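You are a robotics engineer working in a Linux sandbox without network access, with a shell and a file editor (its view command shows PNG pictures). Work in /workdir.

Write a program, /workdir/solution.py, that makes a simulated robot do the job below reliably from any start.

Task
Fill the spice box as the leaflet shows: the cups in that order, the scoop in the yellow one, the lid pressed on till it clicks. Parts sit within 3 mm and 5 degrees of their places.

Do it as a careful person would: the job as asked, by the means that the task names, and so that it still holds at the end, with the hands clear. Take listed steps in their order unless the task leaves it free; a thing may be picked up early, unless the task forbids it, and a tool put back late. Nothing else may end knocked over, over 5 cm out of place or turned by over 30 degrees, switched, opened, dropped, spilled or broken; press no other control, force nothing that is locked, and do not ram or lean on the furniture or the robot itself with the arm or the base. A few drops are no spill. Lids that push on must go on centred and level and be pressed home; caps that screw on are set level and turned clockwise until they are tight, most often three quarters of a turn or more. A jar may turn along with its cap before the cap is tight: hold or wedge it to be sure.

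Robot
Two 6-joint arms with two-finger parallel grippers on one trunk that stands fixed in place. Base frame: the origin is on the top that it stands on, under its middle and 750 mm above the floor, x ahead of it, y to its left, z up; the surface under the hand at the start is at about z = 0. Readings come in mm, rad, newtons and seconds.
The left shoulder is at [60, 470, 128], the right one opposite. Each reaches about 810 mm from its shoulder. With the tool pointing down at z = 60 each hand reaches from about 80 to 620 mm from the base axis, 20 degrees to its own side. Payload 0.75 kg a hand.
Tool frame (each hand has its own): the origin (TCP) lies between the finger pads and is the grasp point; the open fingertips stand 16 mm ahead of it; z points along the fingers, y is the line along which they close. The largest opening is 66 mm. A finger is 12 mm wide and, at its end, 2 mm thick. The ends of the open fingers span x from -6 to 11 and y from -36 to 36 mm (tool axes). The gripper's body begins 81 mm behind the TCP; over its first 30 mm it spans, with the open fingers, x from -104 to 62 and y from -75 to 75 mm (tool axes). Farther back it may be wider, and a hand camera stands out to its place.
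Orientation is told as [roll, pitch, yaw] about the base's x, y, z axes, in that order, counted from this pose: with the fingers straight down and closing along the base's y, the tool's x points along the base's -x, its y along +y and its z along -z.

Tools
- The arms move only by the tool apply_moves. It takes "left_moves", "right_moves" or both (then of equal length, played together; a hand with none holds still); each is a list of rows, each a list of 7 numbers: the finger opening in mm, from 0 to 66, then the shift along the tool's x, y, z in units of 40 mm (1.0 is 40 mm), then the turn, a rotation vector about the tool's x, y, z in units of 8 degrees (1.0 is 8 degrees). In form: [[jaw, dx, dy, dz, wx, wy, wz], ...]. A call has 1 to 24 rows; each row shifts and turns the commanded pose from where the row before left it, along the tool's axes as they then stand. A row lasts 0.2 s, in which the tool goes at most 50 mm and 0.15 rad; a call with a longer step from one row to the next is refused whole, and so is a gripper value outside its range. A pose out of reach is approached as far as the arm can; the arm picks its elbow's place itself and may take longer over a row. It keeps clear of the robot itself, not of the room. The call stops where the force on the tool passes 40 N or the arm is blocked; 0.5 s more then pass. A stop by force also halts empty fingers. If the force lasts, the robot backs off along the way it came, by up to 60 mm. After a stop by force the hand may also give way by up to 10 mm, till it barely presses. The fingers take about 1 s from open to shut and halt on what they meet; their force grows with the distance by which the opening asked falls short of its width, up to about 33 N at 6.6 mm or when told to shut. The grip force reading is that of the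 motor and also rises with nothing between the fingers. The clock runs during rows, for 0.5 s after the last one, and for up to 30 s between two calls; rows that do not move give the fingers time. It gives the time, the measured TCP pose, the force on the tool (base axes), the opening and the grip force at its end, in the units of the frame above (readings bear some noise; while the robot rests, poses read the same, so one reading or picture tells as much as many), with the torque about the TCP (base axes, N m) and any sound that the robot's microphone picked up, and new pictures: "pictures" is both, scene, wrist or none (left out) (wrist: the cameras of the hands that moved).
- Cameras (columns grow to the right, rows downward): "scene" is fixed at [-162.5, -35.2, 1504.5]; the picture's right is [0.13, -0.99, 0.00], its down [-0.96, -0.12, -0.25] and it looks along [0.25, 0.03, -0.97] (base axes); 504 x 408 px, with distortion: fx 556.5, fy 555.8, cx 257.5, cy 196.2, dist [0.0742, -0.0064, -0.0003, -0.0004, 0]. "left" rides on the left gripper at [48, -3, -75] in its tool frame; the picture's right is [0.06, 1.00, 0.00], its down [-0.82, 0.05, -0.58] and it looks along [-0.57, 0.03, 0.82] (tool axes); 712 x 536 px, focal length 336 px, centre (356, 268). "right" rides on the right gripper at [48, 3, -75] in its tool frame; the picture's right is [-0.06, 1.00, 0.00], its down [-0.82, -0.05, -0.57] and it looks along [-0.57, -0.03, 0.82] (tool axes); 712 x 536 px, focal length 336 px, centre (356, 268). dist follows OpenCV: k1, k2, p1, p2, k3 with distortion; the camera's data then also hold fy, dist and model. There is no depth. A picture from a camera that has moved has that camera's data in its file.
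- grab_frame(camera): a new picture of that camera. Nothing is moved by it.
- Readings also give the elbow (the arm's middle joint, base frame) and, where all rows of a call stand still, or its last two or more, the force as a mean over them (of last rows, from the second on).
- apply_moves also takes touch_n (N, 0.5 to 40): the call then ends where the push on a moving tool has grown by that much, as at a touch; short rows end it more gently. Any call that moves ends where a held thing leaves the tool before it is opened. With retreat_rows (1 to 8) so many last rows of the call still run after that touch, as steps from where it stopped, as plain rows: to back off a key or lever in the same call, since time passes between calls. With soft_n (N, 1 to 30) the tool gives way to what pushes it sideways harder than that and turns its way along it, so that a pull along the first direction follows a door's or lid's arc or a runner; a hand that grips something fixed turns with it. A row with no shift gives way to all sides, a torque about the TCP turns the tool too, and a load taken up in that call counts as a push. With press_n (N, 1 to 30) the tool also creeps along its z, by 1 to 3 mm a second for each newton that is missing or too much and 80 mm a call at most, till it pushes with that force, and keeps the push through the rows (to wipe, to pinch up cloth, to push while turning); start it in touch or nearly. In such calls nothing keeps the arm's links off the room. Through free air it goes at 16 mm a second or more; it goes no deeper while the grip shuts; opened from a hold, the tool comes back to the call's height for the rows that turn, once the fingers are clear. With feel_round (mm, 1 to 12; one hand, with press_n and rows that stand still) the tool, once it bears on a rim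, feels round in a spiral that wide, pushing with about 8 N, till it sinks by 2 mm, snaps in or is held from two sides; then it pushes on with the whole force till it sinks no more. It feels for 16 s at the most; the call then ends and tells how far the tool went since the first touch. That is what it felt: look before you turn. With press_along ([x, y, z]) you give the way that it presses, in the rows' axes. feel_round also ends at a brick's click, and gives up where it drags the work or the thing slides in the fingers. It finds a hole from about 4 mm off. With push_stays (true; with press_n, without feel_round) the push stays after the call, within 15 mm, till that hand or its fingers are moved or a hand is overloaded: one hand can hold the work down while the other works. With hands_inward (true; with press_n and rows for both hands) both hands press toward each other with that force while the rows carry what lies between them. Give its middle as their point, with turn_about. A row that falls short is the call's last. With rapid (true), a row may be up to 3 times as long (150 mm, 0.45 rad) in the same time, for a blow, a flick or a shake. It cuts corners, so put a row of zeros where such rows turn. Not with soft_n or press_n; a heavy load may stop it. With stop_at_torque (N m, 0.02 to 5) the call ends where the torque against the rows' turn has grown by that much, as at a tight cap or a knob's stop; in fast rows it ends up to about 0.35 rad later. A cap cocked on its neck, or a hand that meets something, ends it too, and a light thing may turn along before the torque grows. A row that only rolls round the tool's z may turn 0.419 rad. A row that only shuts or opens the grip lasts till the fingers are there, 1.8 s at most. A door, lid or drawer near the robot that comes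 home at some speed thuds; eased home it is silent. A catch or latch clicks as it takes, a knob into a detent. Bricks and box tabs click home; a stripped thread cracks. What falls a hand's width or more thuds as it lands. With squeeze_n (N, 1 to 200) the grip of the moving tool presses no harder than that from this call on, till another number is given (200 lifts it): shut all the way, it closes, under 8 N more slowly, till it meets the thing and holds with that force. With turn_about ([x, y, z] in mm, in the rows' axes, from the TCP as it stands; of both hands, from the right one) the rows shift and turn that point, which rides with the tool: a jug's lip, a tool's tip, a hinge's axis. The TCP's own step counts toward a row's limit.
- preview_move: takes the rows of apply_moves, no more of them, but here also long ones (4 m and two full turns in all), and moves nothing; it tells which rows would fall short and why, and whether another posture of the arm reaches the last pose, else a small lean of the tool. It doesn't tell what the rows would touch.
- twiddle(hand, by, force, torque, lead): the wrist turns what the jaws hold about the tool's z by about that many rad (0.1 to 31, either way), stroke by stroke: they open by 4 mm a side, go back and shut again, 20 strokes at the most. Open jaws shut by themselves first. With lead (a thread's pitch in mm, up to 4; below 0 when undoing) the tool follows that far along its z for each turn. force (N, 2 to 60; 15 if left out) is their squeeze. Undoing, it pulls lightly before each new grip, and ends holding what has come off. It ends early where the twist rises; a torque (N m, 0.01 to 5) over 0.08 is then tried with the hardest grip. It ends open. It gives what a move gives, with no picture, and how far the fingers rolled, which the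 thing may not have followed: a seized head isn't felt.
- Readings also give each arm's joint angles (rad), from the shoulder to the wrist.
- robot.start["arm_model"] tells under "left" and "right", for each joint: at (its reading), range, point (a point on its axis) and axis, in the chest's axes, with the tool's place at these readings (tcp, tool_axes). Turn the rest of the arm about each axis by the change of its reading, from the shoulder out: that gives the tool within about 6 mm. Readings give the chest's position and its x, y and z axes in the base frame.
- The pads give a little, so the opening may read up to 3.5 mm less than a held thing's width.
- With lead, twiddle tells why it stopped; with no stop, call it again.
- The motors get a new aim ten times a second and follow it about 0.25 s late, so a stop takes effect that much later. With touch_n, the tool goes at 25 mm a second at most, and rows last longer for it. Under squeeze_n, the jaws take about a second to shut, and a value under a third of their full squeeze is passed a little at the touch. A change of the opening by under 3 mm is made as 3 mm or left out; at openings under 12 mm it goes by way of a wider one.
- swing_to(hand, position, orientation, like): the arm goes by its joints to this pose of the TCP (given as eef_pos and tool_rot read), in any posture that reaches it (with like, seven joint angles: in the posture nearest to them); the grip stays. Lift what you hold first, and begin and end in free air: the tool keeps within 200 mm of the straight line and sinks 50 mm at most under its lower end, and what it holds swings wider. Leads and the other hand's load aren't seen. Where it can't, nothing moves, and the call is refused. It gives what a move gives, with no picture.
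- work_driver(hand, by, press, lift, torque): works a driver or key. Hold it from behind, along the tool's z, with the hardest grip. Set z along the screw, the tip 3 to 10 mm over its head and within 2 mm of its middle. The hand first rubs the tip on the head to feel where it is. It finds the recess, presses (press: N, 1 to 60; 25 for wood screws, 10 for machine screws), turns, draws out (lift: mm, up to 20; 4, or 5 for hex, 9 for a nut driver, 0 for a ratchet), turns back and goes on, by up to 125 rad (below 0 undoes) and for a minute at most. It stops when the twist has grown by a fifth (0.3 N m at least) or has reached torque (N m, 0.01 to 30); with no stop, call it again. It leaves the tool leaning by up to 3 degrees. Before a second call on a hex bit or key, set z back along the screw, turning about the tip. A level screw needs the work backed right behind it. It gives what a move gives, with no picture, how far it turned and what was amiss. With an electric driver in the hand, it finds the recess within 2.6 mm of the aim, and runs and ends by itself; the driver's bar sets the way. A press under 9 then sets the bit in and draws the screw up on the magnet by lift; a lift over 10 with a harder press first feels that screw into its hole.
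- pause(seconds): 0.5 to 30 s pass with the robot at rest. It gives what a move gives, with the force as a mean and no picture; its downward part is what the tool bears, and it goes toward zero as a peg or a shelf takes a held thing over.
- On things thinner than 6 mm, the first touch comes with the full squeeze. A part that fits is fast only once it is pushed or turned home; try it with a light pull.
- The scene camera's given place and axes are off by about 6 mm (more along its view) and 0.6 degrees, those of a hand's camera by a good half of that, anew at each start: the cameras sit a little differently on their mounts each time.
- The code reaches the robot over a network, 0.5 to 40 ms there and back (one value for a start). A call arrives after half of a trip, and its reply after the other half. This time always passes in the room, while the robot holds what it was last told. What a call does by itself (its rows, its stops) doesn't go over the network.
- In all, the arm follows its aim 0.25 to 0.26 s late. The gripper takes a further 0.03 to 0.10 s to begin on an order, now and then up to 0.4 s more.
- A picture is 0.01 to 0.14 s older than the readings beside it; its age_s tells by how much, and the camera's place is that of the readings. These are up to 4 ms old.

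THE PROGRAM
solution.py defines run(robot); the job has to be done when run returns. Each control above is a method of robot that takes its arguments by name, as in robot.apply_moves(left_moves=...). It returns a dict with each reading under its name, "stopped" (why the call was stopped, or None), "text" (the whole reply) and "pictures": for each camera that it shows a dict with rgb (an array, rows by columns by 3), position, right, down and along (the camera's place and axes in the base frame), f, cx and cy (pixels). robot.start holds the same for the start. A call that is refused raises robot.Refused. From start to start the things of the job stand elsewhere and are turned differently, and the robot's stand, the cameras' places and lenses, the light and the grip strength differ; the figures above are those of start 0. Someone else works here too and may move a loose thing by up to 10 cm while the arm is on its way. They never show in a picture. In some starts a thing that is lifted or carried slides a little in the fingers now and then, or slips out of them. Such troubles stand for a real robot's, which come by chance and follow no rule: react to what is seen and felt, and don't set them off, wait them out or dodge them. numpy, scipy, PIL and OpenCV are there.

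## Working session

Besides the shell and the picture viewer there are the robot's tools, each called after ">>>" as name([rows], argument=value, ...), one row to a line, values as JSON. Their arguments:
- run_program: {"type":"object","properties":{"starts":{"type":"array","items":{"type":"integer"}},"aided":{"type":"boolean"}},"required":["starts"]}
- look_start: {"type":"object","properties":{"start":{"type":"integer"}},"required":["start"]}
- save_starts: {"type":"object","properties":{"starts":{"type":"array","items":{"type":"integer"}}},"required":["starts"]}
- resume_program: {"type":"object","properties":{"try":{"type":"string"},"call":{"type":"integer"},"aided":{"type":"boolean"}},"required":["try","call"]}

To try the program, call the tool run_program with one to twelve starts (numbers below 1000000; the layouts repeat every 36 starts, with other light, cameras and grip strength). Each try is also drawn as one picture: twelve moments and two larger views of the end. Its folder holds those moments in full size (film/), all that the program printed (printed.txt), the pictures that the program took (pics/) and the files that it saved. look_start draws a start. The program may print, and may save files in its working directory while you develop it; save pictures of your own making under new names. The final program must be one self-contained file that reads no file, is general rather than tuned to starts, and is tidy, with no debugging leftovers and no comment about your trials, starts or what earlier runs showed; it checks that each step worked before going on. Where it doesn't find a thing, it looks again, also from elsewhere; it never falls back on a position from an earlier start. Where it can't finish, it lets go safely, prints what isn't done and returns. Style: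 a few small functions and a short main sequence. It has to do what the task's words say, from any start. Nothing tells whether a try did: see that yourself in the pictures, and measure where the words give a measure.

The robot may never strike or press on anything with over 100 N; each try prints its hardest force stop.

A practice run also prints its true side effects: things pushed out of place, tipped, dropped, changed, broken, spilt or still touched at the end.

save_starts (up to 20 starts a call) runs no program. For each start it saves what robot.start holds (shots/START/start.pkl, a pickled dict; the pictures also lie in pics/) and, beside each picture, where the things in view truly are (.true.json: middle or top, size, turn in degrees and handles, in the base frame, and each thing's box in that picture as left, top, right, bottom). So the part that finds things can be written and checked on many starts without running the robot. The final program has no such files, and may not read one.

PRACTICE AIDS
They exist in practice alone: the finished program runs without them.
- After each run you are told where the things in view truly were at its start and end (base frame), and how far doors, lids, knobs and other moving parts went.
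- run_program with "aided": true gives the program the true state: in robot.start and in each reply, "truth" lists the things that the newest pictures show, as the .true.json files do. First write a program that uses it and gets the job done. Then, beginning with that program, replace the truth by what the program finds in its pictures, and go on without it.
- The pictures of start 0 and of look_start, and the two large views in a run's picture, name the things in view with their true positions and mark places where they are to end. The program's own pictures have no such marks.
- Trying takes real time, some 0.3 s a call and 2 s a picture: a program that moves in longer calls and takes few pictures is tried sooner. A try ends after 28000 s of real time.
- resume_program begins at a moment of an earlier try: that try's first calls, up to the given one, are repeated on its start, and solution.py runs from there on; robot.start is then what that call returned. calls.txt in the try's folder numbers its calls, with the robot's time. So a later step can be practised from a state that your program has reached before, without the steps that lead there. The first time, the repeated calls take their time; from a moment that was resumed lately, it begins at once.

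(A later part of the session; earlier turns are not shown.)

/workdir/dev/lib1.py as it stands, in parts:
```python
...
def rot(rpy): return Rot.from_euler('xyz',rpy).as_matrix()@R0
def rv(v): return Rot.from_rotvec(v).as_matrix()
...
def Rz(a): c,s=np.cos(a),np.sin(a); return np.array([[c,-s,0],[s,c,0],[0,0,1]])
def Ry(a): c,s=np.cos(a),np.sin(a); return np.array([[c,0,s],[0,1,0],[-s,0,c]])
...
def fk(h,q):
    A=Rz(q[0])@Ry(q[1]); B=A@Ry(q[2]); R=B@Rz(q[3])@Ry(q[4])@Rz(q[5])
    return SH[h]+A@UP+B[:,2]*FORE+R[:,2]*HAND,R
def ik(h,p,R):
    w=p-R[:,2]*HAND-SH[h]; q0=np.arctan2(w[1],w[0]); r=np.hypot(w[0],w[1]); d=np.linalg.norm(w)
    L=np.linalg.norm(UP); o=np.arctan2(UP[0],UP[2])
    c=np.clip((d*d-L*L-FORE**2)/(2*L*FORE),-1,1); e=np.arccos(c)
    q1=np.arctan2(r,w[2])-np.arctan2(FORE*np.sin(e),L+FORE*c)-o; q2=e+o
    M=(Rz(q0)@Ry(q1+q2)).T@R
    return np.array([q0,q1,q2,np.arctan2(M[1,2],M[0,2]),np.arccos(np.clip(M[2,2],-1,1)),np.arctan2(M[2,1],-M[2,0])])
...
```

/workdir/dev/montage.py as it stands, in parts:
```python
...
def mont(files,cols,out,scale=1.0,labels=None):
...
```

View /workdir/dev/a.png

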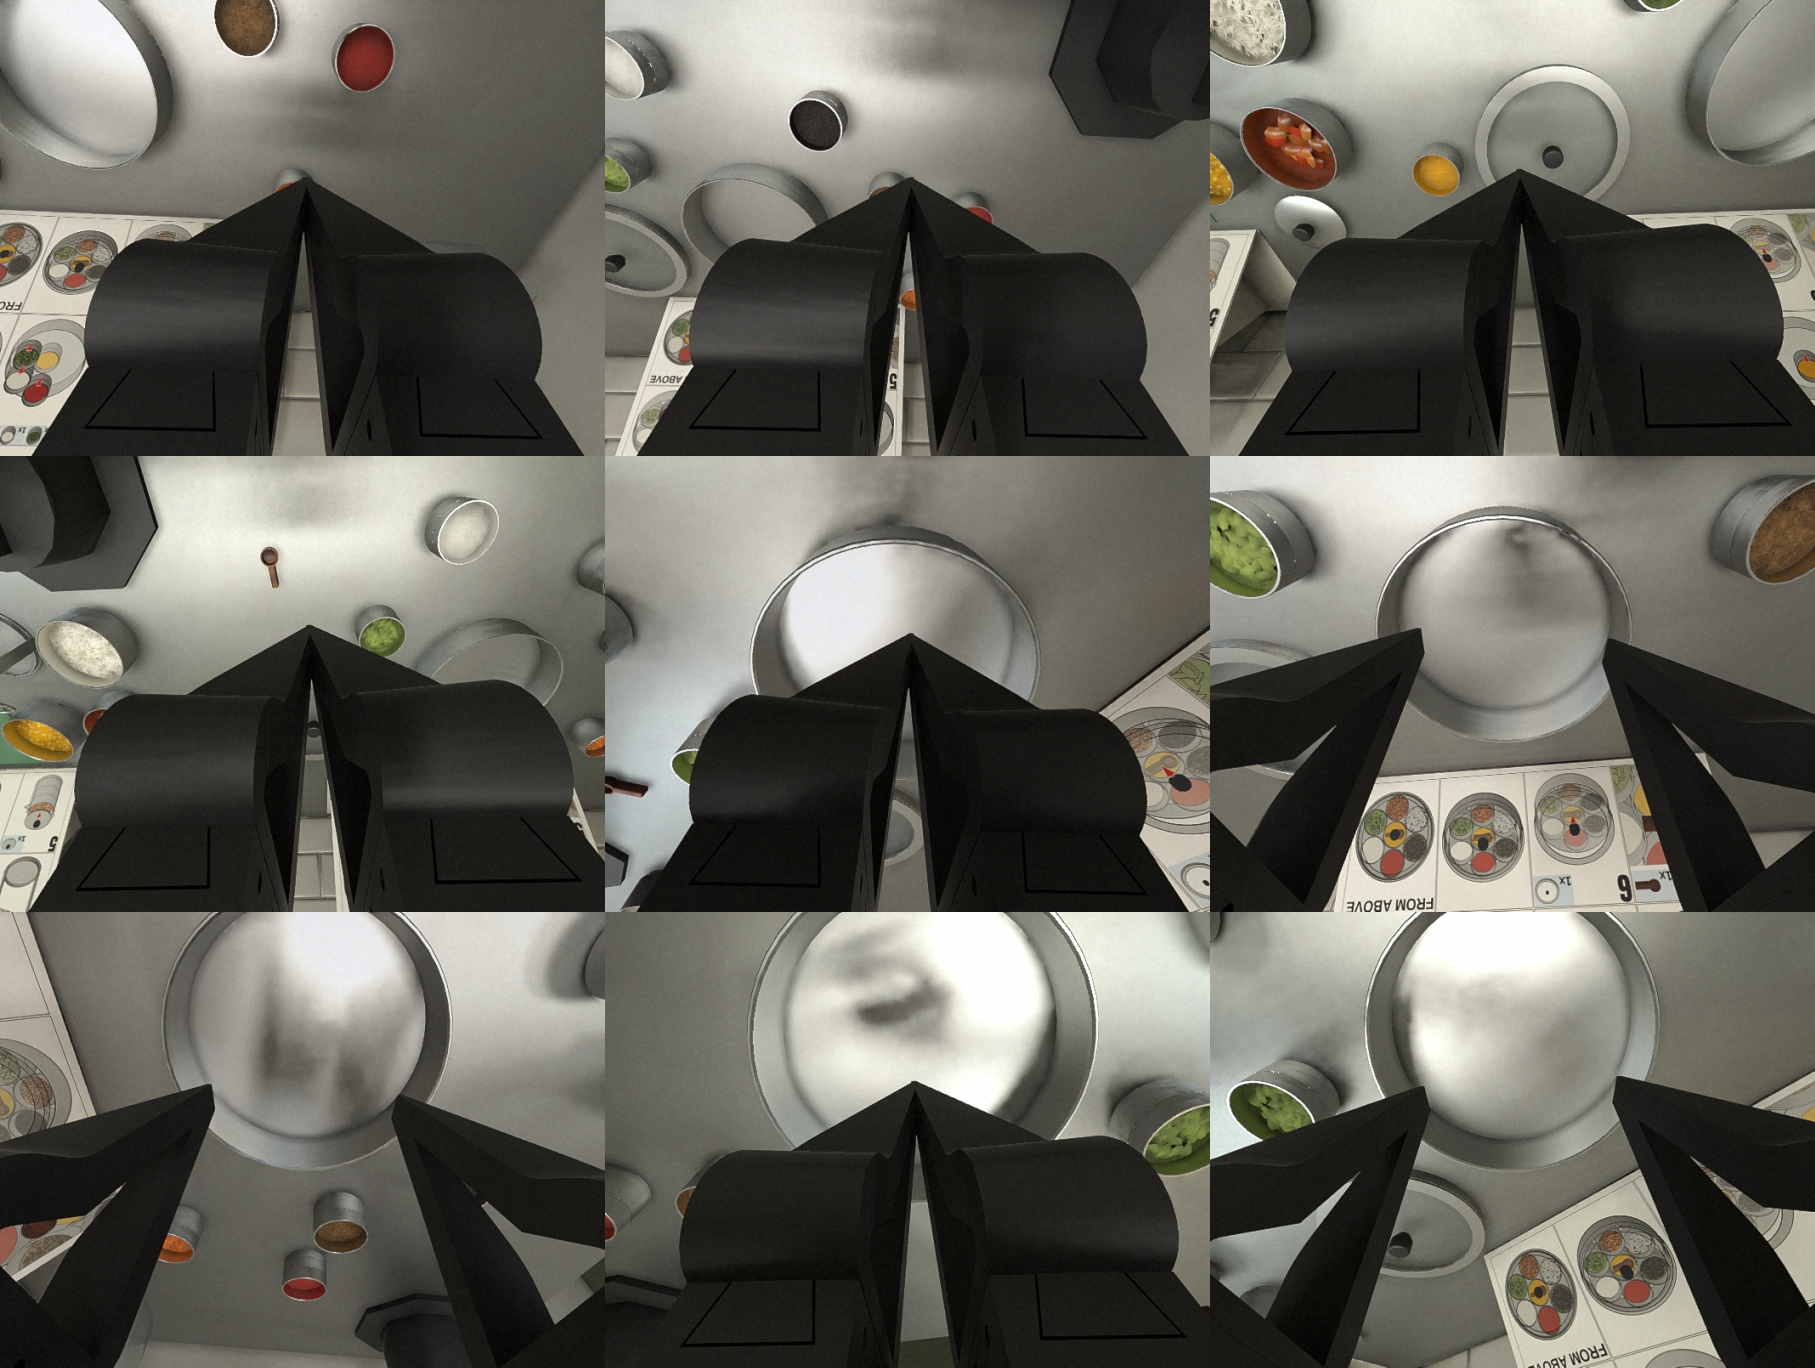

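```bash
cd /workdir; cat > dev/vis1.py <<'E'
import cv2, numpy as np
from lib1 import *
class Cam:
    def __init__(s,pic,p=None,R=None):
        s.pic=pic; s.f=pic['f']; s.c=np.array([pic['cx']-0.5,pic['cy']-0.5])
        s.p=np.array(pic['position'],float) if p is None else p
        s.R=Rot.from_matrix(np.c_[pic['right'],pic['down'],pic['along']]).as_matrix() if R is None else R
    def proj(s,P):
        Q=(P-s.p)@s.R; return Q[...,:2]/np.maximum(Q[...,2:],1e-3)*s.f+s.c
    def moved(s,x): return Cam(s.pic,s.p+x[:3],rv(x[3:6])@s.R)
    def ray(s,u): 
        u=np.asarray(u,float); return np.concatenate([(u-s.c)/s.f,np.ones(u.shape[:-1]+(1,))],-1)@s.R.T
    def plane(s,u,z):
        d=s.ray(u); return s.p+d*((z-s.p[2])/d[...,2:])
def ring(c,r,n):
    a=np.arange(n)*2*np.pi/n; return np.asarray(c,float)+r*np.c_[np.cos(a),np.sin(a),0*a]
def free_mask(h,gap):
    m=np.ones((536,712),np.uint8)
    d=(66-gap)*1.7
    o=10 if h=='left' else -8
    for P in ([[0,225+o],[240+d,170],[258+d,225],[125+d*3,536],[0,536]],[[712,235+o],[455-d,170],[445-d,225],[565-d*3,536],[712,536]]):
        cv2.fillPoly(m,[np.array(P,np.int32)],0)
    if gap<30: m[265:]=0
    return m
def profiles(img,U,N,W):
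    t=np.arange(-W-4,W+4.01,0.5); T=np.c_[-N[:,1],N[:,0]]
    acc=0
    for k in(-2,-1,0,1,2):
        M=(U[:,None]+N[:,None]*t[None,:,None]+k*T[:,None]).astype(np.float32)
        acc=acc+cv2.remap(img,M[...,0],M[...,1],cv2.INTER_CUBIC,borderMode=cv2.BORDER_REPLICATE)
    g=np.sqrt((np.gradient(acc/5,axis=1)**2).mean(-1))*2
    return t,g
def lookup(S,t,X):
    k=np.clip((X-t[0])*2,0,len(t)-1.001); i=k.astype(int); f=k-i; r=np.arange(len(S))
    return S[r,i]*(1-f)+S[r,i+1]*f
def track(img,mask,model,x,sig,Ws=(30,6,2.5),rng=np.random.default_rng(0),g0=8):
    """model(x)-> list of (inner pts, outer pts) in px"""
    x=np.array(x,float); x0=x.copy(); sig=np.array(sig,float)
    mid=lambda x: np.vstack([(a+b)/2 for a,b in model(x)])
    for W in Ws:
        cur=model(x); U=mid(x)
        T=np.vstack([np.roll(a+b,-1,0)-np.roll(a+b,1,0) for a,b in cur]); N=np.c_[T[:,1],-T[:,0]]/(np.linalg.norm(T,axis=1)[:,None]+1e-9)
        hw=np.abs((np.vstack([b-a for a,b in cur])*N).sum(1))/2
        hw=np.where(hw>1e-6,np.hypot(hw,0.6),0)
        ok=(U[:,0]>2)&(U[:,1]>2)&(U[:,0]<709)&(U[:,1]<533)
        ok[ok]=mask[U[ok,1].astype(int),U[ok,0].astype(int)]>0
        if ok.sum()<12: return x,0,ok,None
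        J=np.array([((mid(x+np.eye(len(x))[k]*sig[k]*1e-3)-U)*N).sum(1)*1e3 for k in range(len(x))]).T[ok]
        t,g=profiles(img,U[ok],N[ok],W); e=g/(g+g0)
        tt=t[8:-8]; H=np.minimum(hw[ok],3.9)
        S=(lookup(e,t,tt[:,None]-H)+lookup(e,t,tt[:,None]+H)).T/2
        z0=(x-x0)/sig; d=np.zeros(len(x)); n=len(S)
        if W>3:
            Sb=cv2.GaussianBlur(S,(0,1),W/15+0.5); Sb=Sb-cv2.blur(Sb,(21,1))
            pk=(Sb>np.roll(Sb,1,1))&(Sb>=np.roll(Sb,-1,1))&(Sb>0); w=np.where(pk,Sb,0)**2
            K=1500; idx=rng.choice(w.size,(K,len(x)),p=(w/w.sum()).ravel()); i,j=np.unravel_index(idx,w.shape)
            A=J[i]; D=np.linalg.solve(A.transpose(0,2,1)@A+np.eye(len(x))*.5,(np.einsum('kij,ki->kj',A,tt[j])-z0*.5)[...,None])[...,0]
            D[0]=0
            Sb[:,[0,-1]]=0
            sc=lookup(Sb,tt,D@J.T).mean(1)-0.002*((D+z0)**2).sum(1)
            C=D[np.argsort(-sc)[:12]]
        else: C=d[None]
        best=None
        for d in C:
            for s in ((2,1.5,1,1) if W>3 else (1,.8,.6,.6,.6,.6)):
                r=J@d; w=S**4*np.exp(-(tt[None]-r[:,None])**2/(2*s*s)); a=w.sum(1)+1e-12; m=(w*tt).sum(1)/a
                a=np.sqrt(a); a/=a.mean()
                d=np.linalg.solve((J.T*a)@J+np.eye(len(x))*.25,(J.T*a)@m-z0*.25)
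            sc=lookup(S,tt,J@d).mean()-0.002*((d+z0)**2).sum()
            if best is None or sc>best[0]: best=(sc,d,m-J@d,a)
        x=x+best[1]*sig
    return x,best[0],ok,best[2:]
def draw(pic,curves,scale=1):
    im=cv2.resize(pic['rgb'][...,::-1].copy(),None,fx=scale,fy=scale,interpolation=cv2.INTER_CUBIC)
    for U,c in curves:
        for u in U:
            if abs(u).max()<3000: cv2.circle(im,tuple(((u+.5)*scale*8-4).astype(int).tolist()),6,c,-1,cv2.LINE_AA,3)
    return im
E
cat > dev/a1.py <<'E'
import sys,pickle; sys.path.insert(0,'dev')
from vis1 import *; from montage import *
from scipy.optimize import least_squares
RIM={'cup':(26.6,28,40),'spice box':(87.8,89,46),'spice box lid':(92.5,92.5,16)}
out=[]
for run in sys.argv[1:]:
  L=pickle.load(open(f'runs/{run}/log.pkl','rb')); ims=[]
  for tag,r in L[1:]:
    if not r['pictures']: continue
    h=r['hand']; pic=r['pictures'][h]; cam=Cam(pic); img=pic['rgb'].astype(np.float32); mask=free_mask(h,r[h+'_finger_gap'])
    obj=[(t['name'],np.array(t['centre'][:2]+[RIM[k][2]]),RIM[k]) for t in r['truth'] for k in RIM if t['name'].endswith(k) and 'lid' not in k]
    obj=[o for o in obj if ((o[1]-cam.p)@cam.R[:,2])>0.55*np.linalg.norm(o[1]-cam.p) and (cam.p[2]-40)>0.45*np.linalg.norm(o[1]-cam.p)]
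    if not obj: continue
    def model(x):
        c=cam.moved(x); return [(c.proj(ring(p,a,n)),c.proj(ring(p,b,n))) for _,p,(a,b,z) in obj for n in [60 if a<50 else 140]]
    x,sc,ok,res=track(img,mask,model,np.zeros(6),[8,8,8,.05,.05,.04],Ws=(45,20,8,2.5,2.5))
    if res is None: continue
    Rt=rot(r[h+'_tool_rot'])
    print(tag[:6],h[0],len(obj),ok.sum(),'sc %.2f rms %.2f'%(sc,np.sqrt(np.average(res[0]**2,weights=res[1]))),x[:3].round(1),np.degrees(x[3:]).round(1),'q',ik(h,np.array(r[h+'_eef_pos']),Rt).round(1)) if run==sys.argv[1] else 0
    out.append((run,tag,h,r,x,sc,obj,ok.sum()))
    ims.append(draw(pic,[(a[::2],(255,0,255)) for a,b in model(x)]+[(a[::4],(0,255,255)) for a,b in model(0*x)]))
  mont(ims[:30],6,f'dev/a_{run}.png',0.47)
pickle.dump(out,open('dev/fits.pkl','wb'))
E
time python3 dev/a1.py 006_start14 006_start1 006_start2
```

```text
survey l 5 175 sc 0.80 rms 0.14 [-12.5  -4.7   0.8] [ 1.8 -2.5  0.4] q [-0.7 -0.1  1.6 -0.   1.7 -0.7]
survey l 7 122 sc 0.85 rms 0.10 [-8.6 -6.1  5.1] [ 1.3 -2.   0.4] q [-1.4 -0.3  1.8  0.   1.7 -1.4]
survey l 6 188 sc 0.79 rms 0.19 [-1.6  0.8  1.8] [ 0.6 -0.8 -0.2] q [-1.  -0.3  1.8  0.   1.7 -1. ]
survey l 2 60 sc 0.88 rms 0.03 [-2.4  0.8  6.1] [ 1.  -0.1 -0. ] q [-0.5  0.2  1.2 -0.   1.8 -0.5]
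survey r 4 76 sc 0.69 rms 0.09 [-9.5 -4.  -8.5] [ 0.5 -2.8  0.6] q [ 0.7 -0.1  1.6  0.   1.7  0.7]
survey r 7 76 sc 0.82 rms 0.09 [0.9 1.1 6.7] [-0.3 -0.8  1.5] q [ 1.4 -0.3  1.8 -0.   1.7  1.4]
survey r 5 97 sc 0.82 rms 0.09 [ 3.4  4.6 10.4] [-1.5 -0.4  1.3] q [ 1.  -0.3  1.8 -0.   1.7  1. ]
survey r 1 60 sc 0.90 rms 0.03 [-0.6 -0.9  4.3] [-0.7 -1.  -0.1] q [0.5 0.2 1.2 0.  1.8 0.5]
box l 3 46 sc 0.86 rms 0.05 [-3.6  2.5  3.1] [ 1.1 -0.6 -0.3] q [-1.1  0.4  1.5  0.   1.3 -0. ]
box l 4 173 sc 0.65 rms 0.16 [-10.2  -4.9   0.2] [ 1.6 -2.4  0.5] q [-1.1  0.4  1.3  0.   1.5 -1. ]
box l 3 51 sc 0.70 rms 0.13 [-7.  -2.   1.2] [ 0.2 -1.7 -1. ] q [-1.1  0.6  1.1  0.   1.5 -1.8]
box l 5 244 sc 0.73 rms 0.17 [-1.6 -4.3  3.2] [ 0.5 -1.4 -0.3] q [-1.1  0.6  0.9  0.   1.6 -2.7]
box l 2 50 sc 0.82 rms 0.07 [-6.  -2.   1.3] [ 0.5 -1.1 -0.5] q [-1.2  0.6  1.2  0.   1.4 -1.4]
box l 3 101 sc 0.76 rms 0.13 [-8.   2.2  3.4] [ 1.  -2.1  0.2] q [-1.1  0.4  1.4  0.   1.4 -0. ]
box l 4 58 sc 0.83 rms 0.08 [-3.9  2.6  4.2] [ 1.6 -2.1 -0. ] q [-1.   0.4  1.3  0.   1.4  1. ]
box l 5 208 sc 0.72 rms 0.15 [0.2 2.  5.2] [ 0.6 -1.7 -0.2] q [-1.   0.6  1.   0.   1.5  1.8]
box l 5 65 sc 0.77 rms 0.15 [ 1.  -8.6  3.5] [ 2.8 -1.3 -0.7] q [-1.   0.6  1.   0.   1.5  2.7]
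box l 5 242 sc 0.71 rms 0.15 [0.8 2.4 5.3] [ 1.2 -1.3 -0.2] q [-1.   0.5  1.1  0.   1.5  1.4]
box l 3 44 sc 0.85 rms 0.07 [-4.2  2.9  2.9] [ 0.9 -0.9 -0.3] q [-1.1  0.4  1.4  0.   1.3  0. ]
box r 3 50 sc 0.83 rms 0.08 [-2.7  0.7  2.1] [ 0.4 -1.3  0.4] q [ 1.1  0.5  1.2 -0.   1.4  0. ]
box r 6 230 sc 0.70 rms 0.17 [-1.3  2.4  2.9] [ 0.4 -1.6  0.9] q [ 1.   0.6  1.  -0.   1.6 -1. ]
box r 5 44 sc 0.79 rms 0.06 [-1.5  3.7  3.5] [ 0.6 -0.7 -0.7] q [ 1.1  0.8  0.7 -0.   1.6 -1.8]
box r 5 230 sc 0.71 rms 0.15 [-6.2  4.7  4.7] [ 0.8 -1.2  0.8] q [ 1.1  1.   0.3 -0.   1.9 -2.7]
box r 2 46 sc 0.78 rms 0.14 [-3.   2.   3.1] [ 1.1 -1.9  0.5] q [ 1.   0.8  0.9 -0.   1.6 -1.4]
box r 3 110 sc 0.72 rms 0.10 [-5.1  1.3  2.2] [ 0.1 -2.4  0.7] q [ 1.1  0.6  1.1 -0.   1.5 -0. ]
box r 3 71 sc 0.77 rms 0.17 [-9.3 -4.4 -1.6] [ 1.2 -3.2  2.1] q [ 1.2  0.6  1.  -0.   1.5  1. ]
box r 2 97 sc 0.72 rms 0.11 [-12.2   0.1   1.9] [ 0.4 -2.5  1.2] q [ 1.1  0.8  0.6 -0.   1.8  1.8]
box r 3 43 sc 0.81 rms 0.07 [-6.   5.4  3. ] [-0.2 -1.  -0.6] q [ 1.1  0.9  0.5 -0.   1.7  2.7]
box r 3 118 sc 0.71 rms 0.18 [-9.7 -1.7 -0.3] [ 0.5 -2.3  1.7] q [ 1.2  0.8  0.7 -0.   1.7  1.4]
box r 2 43 sc 0.84 rms 0.07 [-3.   1.2  1.6] [ 0.3 -1.3  0.5] q [ 1.1  0.6  1.2 -0.   1.4  0. ]
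turmer r 1 60 sc 0.79 rms 0.07 [-2.3 -1.2  1.3] [-0.7 -1.1 -0. ] q [ 0.3  0.1  1.9  0.   1.1 -0. ]
turmer r 1 60 sc 0.80 rms 0.07 [0.2 0.4 2.1] [-0.6 -1.2 -0. ] q [ 0.3  0.1  1.9  0.   1.1 -1.2]
turmer r 1 60 sc 0.76 rms 0.05 [-4.9  1.9 -0. ] [-1.4 -1.2 -0.2] q [0.3 0.1 1.9 0.  1.1 1.2]
chilli l 3 120 sc 0.78 rms 0.13 [-3.3  2.7  3.7] [ 1.2 -0.4 -0.7] q [-0.6 -0.2  2.3 -0.   1.1  0. ]
chilli l 3 67 sc 0.80 rms 0.10 [-4.3 -4.5  0.7] [ 2.  -1.1 -0.3] q [-0.6 -0.2  2.3 -0.   1.1 -1.2]
chilli l 3 127 sc 0.86 rms 0.11 [1.1 4.  4.2] [ 1.4 -0.4 -0.6] q [-0.6 -0.2  2.3 -0.   1.1  1.2]
salt c r 4 169 sc 0.68 rms 0.18 [-1.   1.8  2.4] [ 0.8 -1.5  1.7] q [ 1.4  0.3  1.7 -0.   1.2  0. ]
salt c r 2 60 sc 0.79 rms 0.06 [-1.9  4.   3.8] [ 1.2 -0.9 -0.2] q [ 1.4  0.3  1.7 -0.   1.2 -1.2]
salt c r 3 84 sc 0.69 rms 0.11 [-4.4 -4.2  1.9] [ 2.  -1.3  2.1] q [ 1.4  0.3  1.7 -0.   1.2  1.2]
cardam r 3 215 sc 0.65 rms 0.20 [-0.4  1.2  1.2] [ 0.3 -1.6  1.8] q [ 1.1  0.2  1.8 -0.   1.1  0. ]
cardam r 3 147 sc 0.67 rms 0.14 [1.  6.9 3.2] [-0.  -1.   1.7] q [ 1.1  0.2  1.8 -0.   1.1 -1.2]
cardam r 2 78 sc 0.68 rms 0.15 [-4.6  3.2  1. ] [-1.  -1.5  1. ] q [ 1.1  0.2  1.8 -0.   1.1  1.2]
lentil l 1 60 sc 0.79 rms 0.07 [-3.9  1.5  3.2] [ 1.1 -0.3 -0. ] q [-0.5  0.3  1.6 -0.   1.2  0. ]
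lentil l 1 60 sc 0.77 rms 0.07 [-3.6 -3.8  1.5] [ 1.4 -0.8 -0. ] q [-0.5  0.3  1.6 -0.   1.2 -1.2]
lentil l 2 60 sc 0.77 rms 0.08 [-1.   3.6  4.3] [ 1.5 -0.6 -0.1] q [-0.5  0.3  1.6 -0.   1.2  1.2]
mustar l 4 192 sc 0.69 rms 0.20 [-1.3  3.1  2.3] [ 0.4 -1.  -1.1] q [-1.3  0.1  1.9  0.   1.1 -0. ]
mustar l 4 164 sc 0.67 rms 0.18 [-5.  -1.3  1.7] [ 0.7 -1.1 -0.6] q [-1.3  0.1  1.9  0.   1.1 -1.2]
mustar l 2 87 sc 0.82 rms 0.09 [2.2 1.6 4.5] [ 0.7 -1.2 -1. ] q [-1.3  0.1  1.9  0.   1.1  1.2]
cumin  l 5 200 sc 0.72 rms 0.20 [-3.   3.2  1.6] [ 0.7 -1.1 -0.8] q [-1.  -0.   2.   0.   1.1 -0. ]
cumin  l 4 134 sc 0.75 rms 0.14 [-3.2 -4.   1.9] [ 1.7 -0.6 -0.6] q [-0.9 -0.   2.   0.   1.1 -1.2]
cumin  l 3 169 sc 0.83 rms 0.16 [2.3 2.8 3.1] [ 0.9 -0.9 -1.2] q [-0.9  0.   2.   0.   1.1  1.2]
real	0m16.276s
user	0m27.811s
sys	0m1.269s
```

View /workdir/dev/a_006_start14.png

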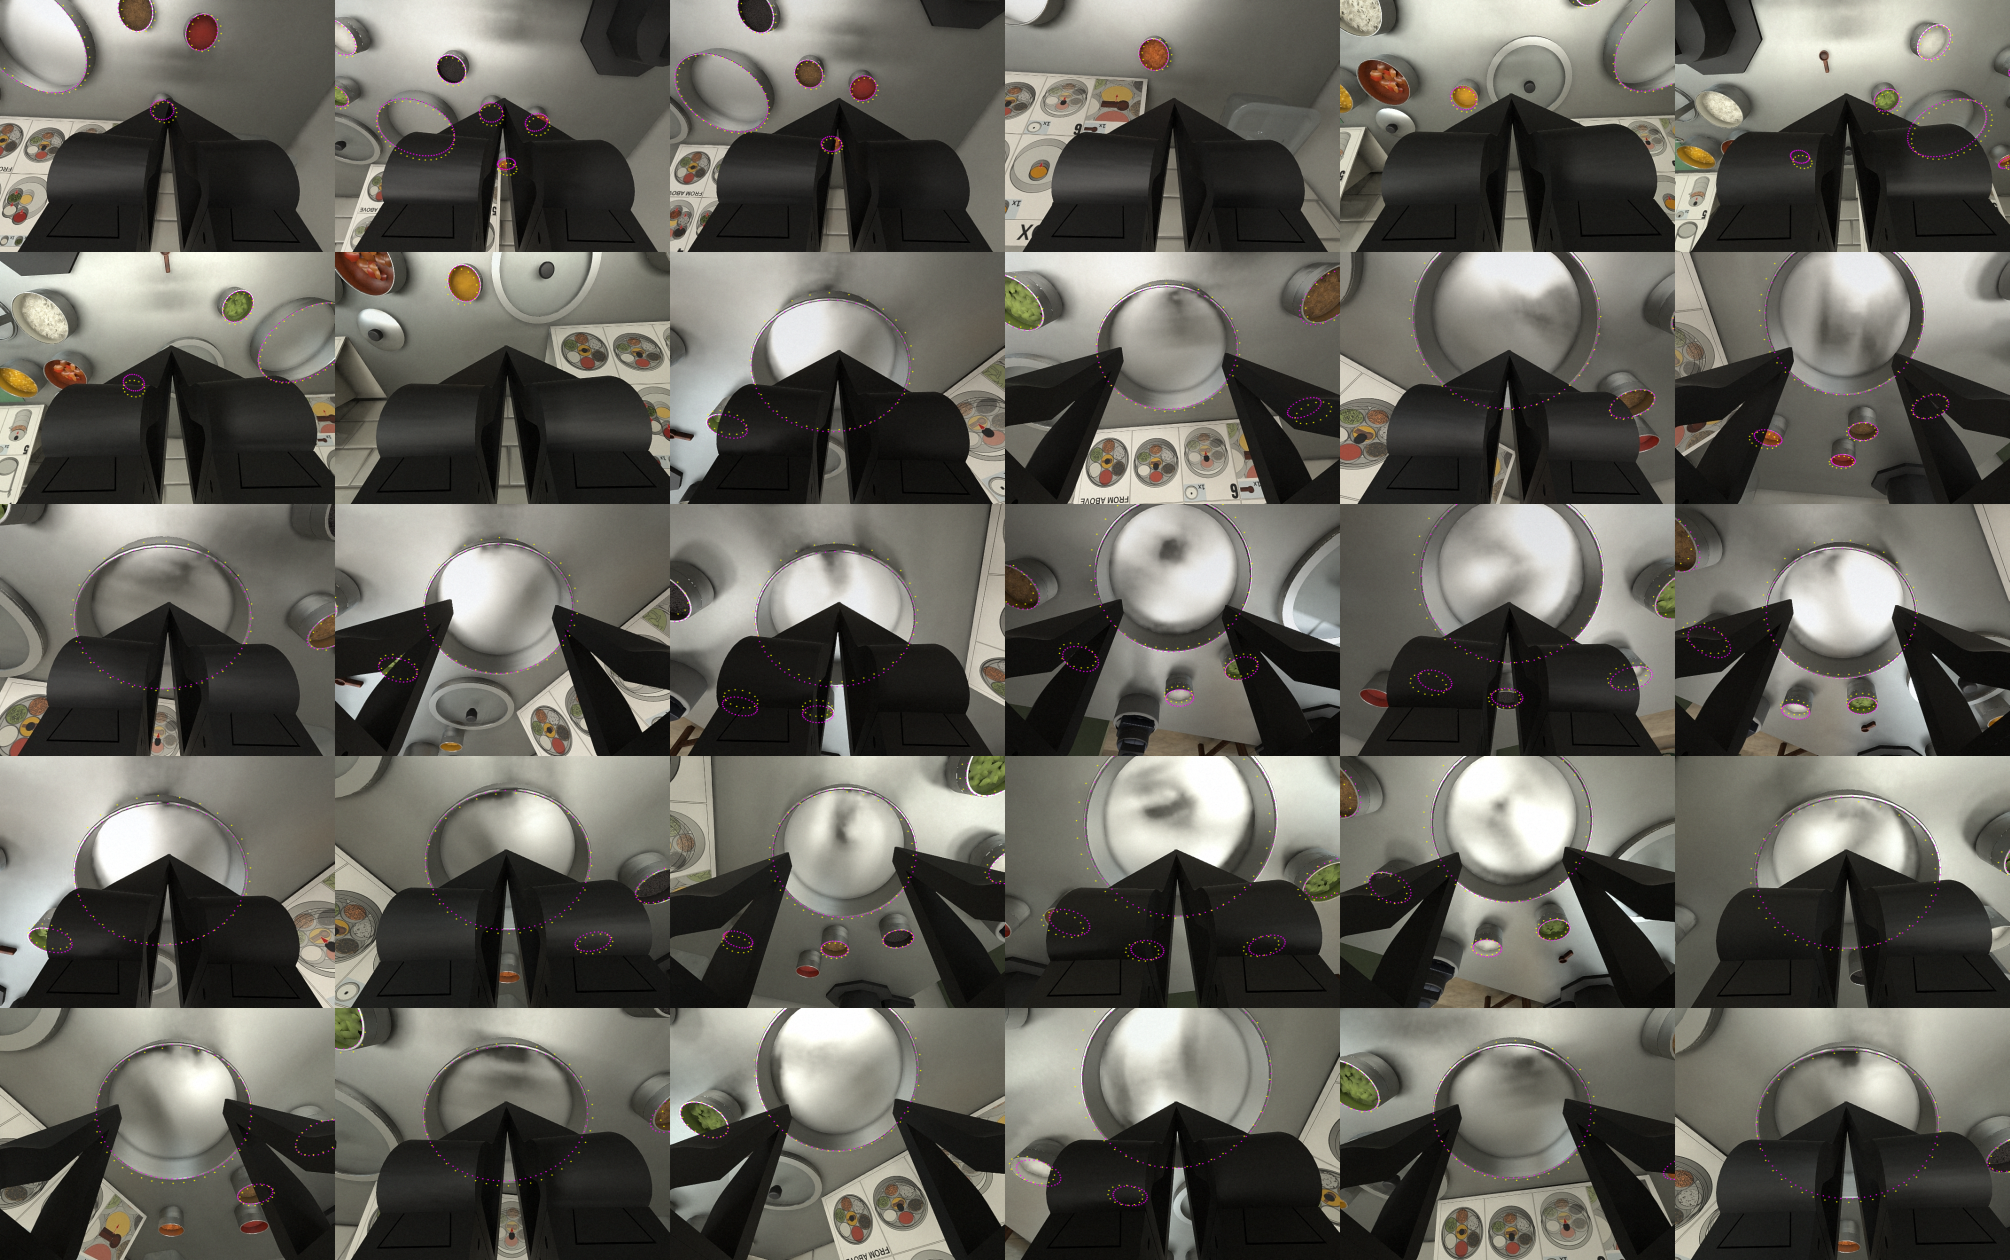

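```bash
cd /workdir; cat > dev/a2.py <<'E'
import sys,pickle; sys.path.insert(0,'dev')
from vis1 import *; from montage import *
F=pickle.load(open('dev/fits.pkl','rb')); ims=[];lab=[]; seen=set()
for run,tag,h,r,x,sc,obj,n in F:
    pic=r['pictures'][h]; cam=Cam(pic).moved(x)
    for name,p,(a,b,z) in obj:
        if not(name==tag or (tag=='box' and name=='spice box' and r[h+'_finger_gap']>60)): continue
        key=(run,name,h if tag=='box' else 0)
        if key in seen: continue
        seen.add(key)
        rr=np.linspace(b-4,b+3,71); U=np.array([cam.proj(ring(p,q,600)) for q in rr]).astype(np.float32)
        im=cv2.remap(pic['rgb'][...,::-1].copy(),U[...,0],U[...,1],cv2.INTER_CUBIC)
        im[40,::6]=(255,0,255); im[int(round((a-b+4)*10)),::6]=(0,255,255)
        ims.append(cv2.copyMakeBorder(im,0,3,0,3,0)); lab.append(name[:7])
mont(ims,3,'dev/a.png',1.0,lab)
E
python3 dev/a2.py
```

```text
(no output)
```

View /workdir/dev/a.png

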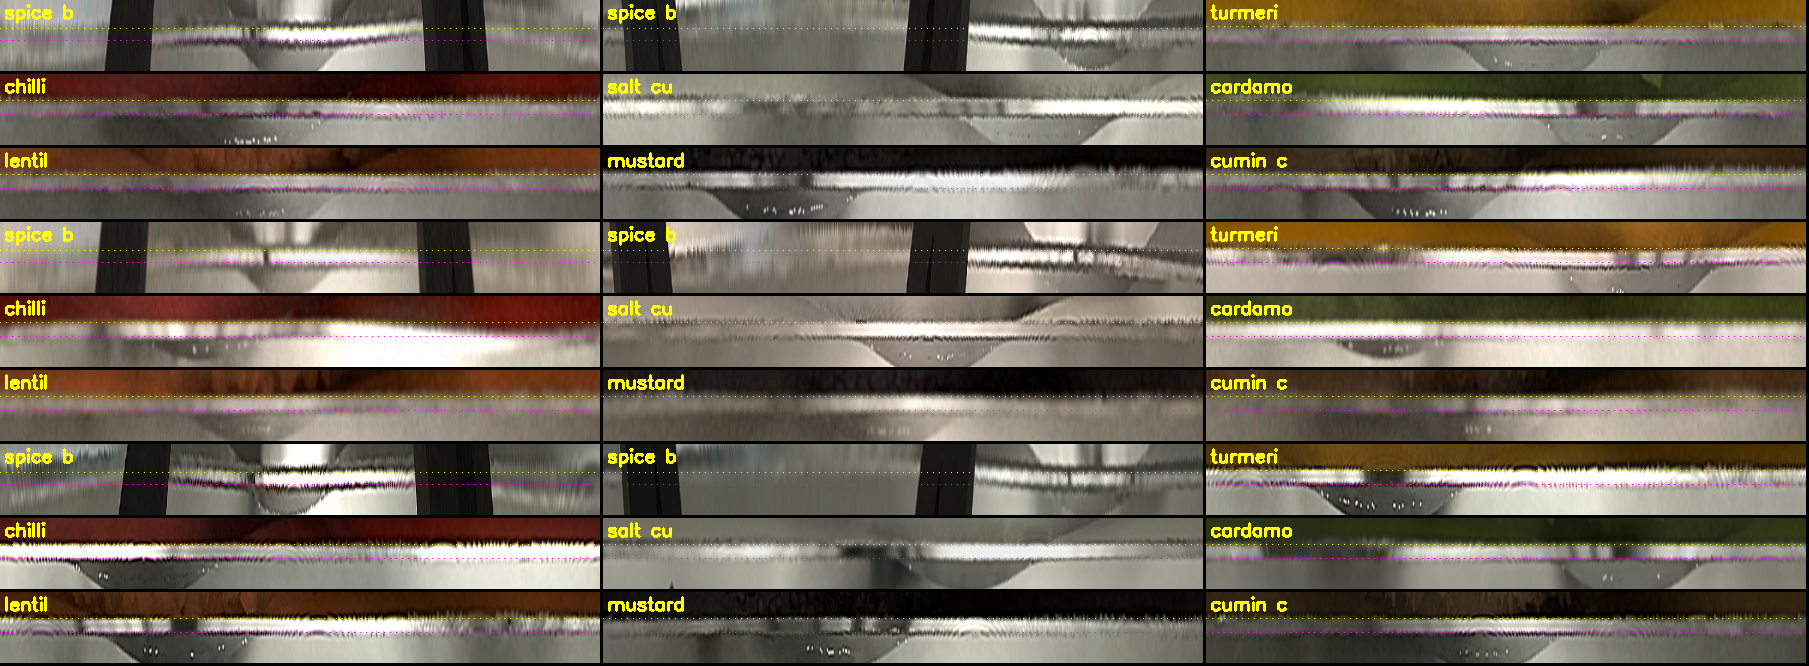

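```bash
cd /workdir; python3 - <<'E'
s=open('dev/vis1.py').read()
a=s.index("        best=None"); b=s.index("def draw")
s=s[:a]+'''        best=None
        q=np.sqrt(g); P=(lookup(q,t,tt[:,None]-H)*lookup(q,t,tt[:,None]+H)).T; P=np.sqrt(P)+.5*(lookup(q,t,tt[:,None]-H)+lookup(q,t,tt[:,None]+H)).T
        for d in C:
            for s in ((2,1.5,1) if W>3 else (1.5,1,1,1)):
                r=J@d; k=np.argmax(P*np.exp(-(tt[None]-r[:,None])**2/(2*4*s*s)),1).clip(1,len(tt)-2); i=np.arange(n)
                for _ in range(2):
                    k=(k+(P[i,k+1]>P[i,k])-(P[i,k-1]>P[i,k])).clip(1,len(tt)-2)
                m=tt[k]+.25*np.clip((P[i,k+1]-P[i,k-1])/np.maximum(2*P[i,k]-P[i,k+1]-P[i,k-1],1e-6),-1,1)
                for _ in range(3):
                    a=S[i,k]**2/(1+((m-J@d)/(.4*s))**2)
                    d=np.linalg.solve((J.T*a)@J+np.eye(len(x))*.1,(J.T*a)@m-z0*.1)
            sc=lookup(S,tt,J@d).mean()-0.002*((d+z0)**2).sum()
            if best is None or sc>best[0]: best=(sc,d,m-J@d,a,U[ok]+N[ok]*m[:,None],N[ok])
        x=x+best[1]*sig
    return x,best[0],ok,best[2:]
'''+s[b:]
open('dev/vis1.py','w').write(s)
s=open('dev/a1.py').read()
s=s.replace("26.6,28","26.5,28").replace("87.8,89","87.5,89").replace("if run==sys.argv[1] else 0","if 0 else 0").replace("obj,ok.sum()))","obj,(ok,res)))")
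open('dev/a1.py','w').write(s)
E
python3 dev/a1.py 006_start14 006_start1 006_start2; python3 dev/a2.py
cat > dev/a3.py <<'E'
import sys,pickle; sys.path.insert(0,'dev')
from vis1 import *
from scipy.optimize import least_squares
F=pickle.load(open('dev/fits.pkl','rb'))
def mount(h):
    s=1 if h=='left' else -1
    return np.array([48.5,-2.5*s,-75]),Rot.from_matrix(np.array([[.06*s,.998,0],[-.8167,.0487*s,-.575],[-.574,.0345*s,.818]]).T).as_matrix()
def torque(q):
    s1=np.sin(q[1]); s2=np.sin(q[1]+q[2]); R=Rz(q[0])@Ry(q[1]+q[2])@Rz(q[3])@Ry(q[4])@Rz(q[5])
    return s1,s2,R
def model(h,q,x,kind):
    dq=x[:6].copy()
    s1,s2,R=torque(q)
    if kind>=1: dq[1]+=x[12]*s1+x[13]*s2; dq[2]+=x[14]*s2+x[19]*s1
    if kind>=2: dq[4]+=x[15]*np.cos(q[5])+x[16]*np.sin(q[5]); dq[3]+=x[17]*np.cos(q[5])+x[18]*np.sin(q[5])
    p,R=fk(h,q+dq); return p,R
for run in sorted({f[0] for f in F}):
  for h in('left','right'):
    D=[]
    for rn,tag,hh,r,x,sc,obj,(ok,res) in F:
        if rn!=run or hh!=h or sc<0.6 or (run=='006_start2' and tag=='salt cup'): continue
        pic=r['pictures'][h]; pt,Rt=np.array(r[h+'_eef_pos']),rot(r[h+'_tool_rot']); c=Cam(pic)
        P=np.vstack([ring(p,(a+b)/2,60 if a<50 else 140) for _,p,(a,b,z) in obj])[ok]
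        mp,mR=mount(h)
        Rt=c.R@mR.T; pt=c.p-Rt@mp
        D.append((ik(h,pt,Rt),pic,P,res[2],res[3],np.sqrt(res[1]),tag))
    for kind in (0,1,2):
        def resid(x,split=False):
            o=[]
            for q,pic,P,U,N,w,tag in D:
                p,R=model(h,q,x,kind); c=Cam(pic,p+R@(mp+x[6:9]),R@rv(x[9:12])@mR)
                o.append(((c.proj(P)-U)*N).sum(1)*w/np.sqrt(len(P))*5)
            if split: return o
            return np.r_[np.concatenate(o),x[:6]/.05,x[6:9]/3,x[9:12]/.006,x[12:]/.03]
        x=least_squares(resid,np.zeros(20),x_scale='jac').x
        o=resid(x,True); e=np.array([np.sqrt((a**2).sum()/25/(d[5]**2).mean()) for a,d in zip(o,D)])
        print(run,h,kind,'px rms %.2f max %.2f'%(np.sqrt((e**2).mean()),e.max()),'dq',np.degrees(x[:6]).round(1),'mt',x[6:9].round(1),np.degrees(x[9:12]).round(1),np.degrees(x[12:]).round(1))
E
python3 dev/a3.py
```

```text
006_start1 left 0 px rms 3.99 max 7.26 dq [-1.9  0.3 -0.2  4.3 -1.3 -4.8] mt [-2.9  3.  -0.5] [-0.6  0.1 -0.1] [0. 0. 0. 0. 0. 0. 0. 0.]
006_start1 left 1 px rms 3.92 max 6.91 dq [-1.8  2.6  0.2  4.2 -1.2 -4.8] mt [-2.9  2.9 -2.7] [-0.6  0.1 -0.1] [-0.6 -1.8 -0.6  0.   0.   0.   0.   0.2]
006_start1 left 2 px rms 3.84 max 6.86 dq [-1.9  2.3  0.1  4.3 -1.3 -5. ] mt [-1.7  0.5 -3.8] [ 0.6  1.  -0.1] [-0.5 -1.6 -0.4 -0.7 -1.3  1.3 -0.6  0.2]
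006_start1 right 0 px rms 5.15 max 10.05 dq [-0.9 -0.1 -0.4  1.4  2.   0.8] mt [ 0.4 -0.2  6. ] [-0.7 -0.1  0. ] [0. 0. 0. 0. 0. 0. 0. 0.]
006_start1 right 1 px rms 4.40 max 7.64 dq [-0.8 -3.8 -7.5  1.3  2.2  1.3] mt [ 2.5 -3.2 10.1] [-2.  -0.9  0.1] [ 1.1  3.   7.8  0.   0.   0.   0.  -1.6]
006_start1 right 2 px rms 4.25 max 7.52 dq [-0.8 -2.8 -9.1  1.3  1.9  1.7] mt [-1.7 -9.2 12.6] [ 1.  -2.4  0.1] [ 1.3  1.4 10.1  1.3 -2.9  3.   1.6 -1.7]
006_start14 left 0 px rms 1.33 max 2.41 dq [-0.6  0.1 -0.1  1.6  0.1 -0.3] mt [ 4.6 -0.7 -2.7] [ 0.1 -0.1  0. ] [0. 0. 0. 0. 0. 0. 0. 0.]
006_start14 left 1 px rms 1.22 max 2.14 dq [-0.6  1.3 -2.   1.6 -0.4 -0.4] mt [ 4.2 -0.7 -3.5] [0.1 0.  0. ] [ 0.1 -1.5  2.5  0.   0.   0.   0.  -0. ]
006_start14 left 2 px rms 1.20 max 2.10 dq [-0.6  1.6 -2.2  1.6 -0.4 -0.4] mt [ 3.5 -0.8 -3.1] [ 0.2 -0.4  0. ] [ 0.1 -1.9  2.9  0.4 -0.1  0.1  0.4 -0.1]
006_start14 right 0 px rms 2.83 max 5.08 dq [ 1.  -0.5  0.2 -1.3 -0.8 -0.4] mt [ 1.  -2.6 -0.2] [-0.  0.  0.] [0. 0. 0. 0. 0. 0. 0. 0.]
006_start14 right 1 px rms 2.59 max 5.16 dq [ 1.  -6.4  6.1 -1.4  0.4 -0.4] mt [ 1.1 -2.5  6.9] [-0.   0.1  0. ] [ 0.5  5.5 -7.   0.   0.   0.   0.  -0.1]
006_start14 right 2 px rms 2.54 max 4.75 dq [ 1.  -7.5  7.5 -1.4  0.7 -0.4] mt [ 0.3 -2.6  8.8] [ 0.  -0.6  0. ] [ 0.4  6.8 -8.9  0.7 -0.   0.1  0.5 -0.1]
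006_start2 left 0 px rms 1.55 max 2.93 dq [ 0.  -0.  -0.4  0.   1.1 -2.2] mt [-0.2 -1.6 -0.5] [ 0.1 -0.3 -0. ] [0. 0. 0. 0. 0. 0. 0. 0.]
006_start2 left 1 px rms 1.44 max 2.93 dq [-0.   3.7 -4.1  0.1  0.  -2.2] mt [-0.6 -1.6 -4.4] [ 0.2 -0.2 -0. ] [ 0.  -4.   4.9  0.   0.   0.   0.  -0.1]
006_start2 left 2 px rms 1.36 max 2.78 dq [-0.   4.3 -4.4  0.1 -0.1 -2.3] mt [-1.8 -1.5 -4.3] [-0.  -0.8 -0. ] [ 0.1 -4.7  5.3  0.5  0.2 -0.2  0.6 -0.2]
006_start2 right 0 px rms 1.34 max 1.97 dq [-0.6 -0.4  0.4  2.   0.5 -2.7] mt [-3.4  2.   0.5] [ 0.  -0.4 -0.1] [0. 0. 0. 0. 0. 0. 0. 0.]
006_start2 right 1 px rms 1.17 max 1.85 dq [-0.6 -0.1 -1.7  2.1  0.2 -2.7] mt [-3.7  2.5  1.6] [ 0.2 -0.3 -0.1] [-0.1 -0.6  2.4  0.   0.   0.   0.   0.2]
006_start2 right 2 px rms 1.11 max 1.77 dq [-0.6 -0.  -1.9  2.1  0.1 -2.7] mt [-4.6  3.6  1.1] [-0.3 -0.7 -0.1] [-0.2 -0.6  2.6  0.3  0.6 -0.5  0.4  0.3]
```

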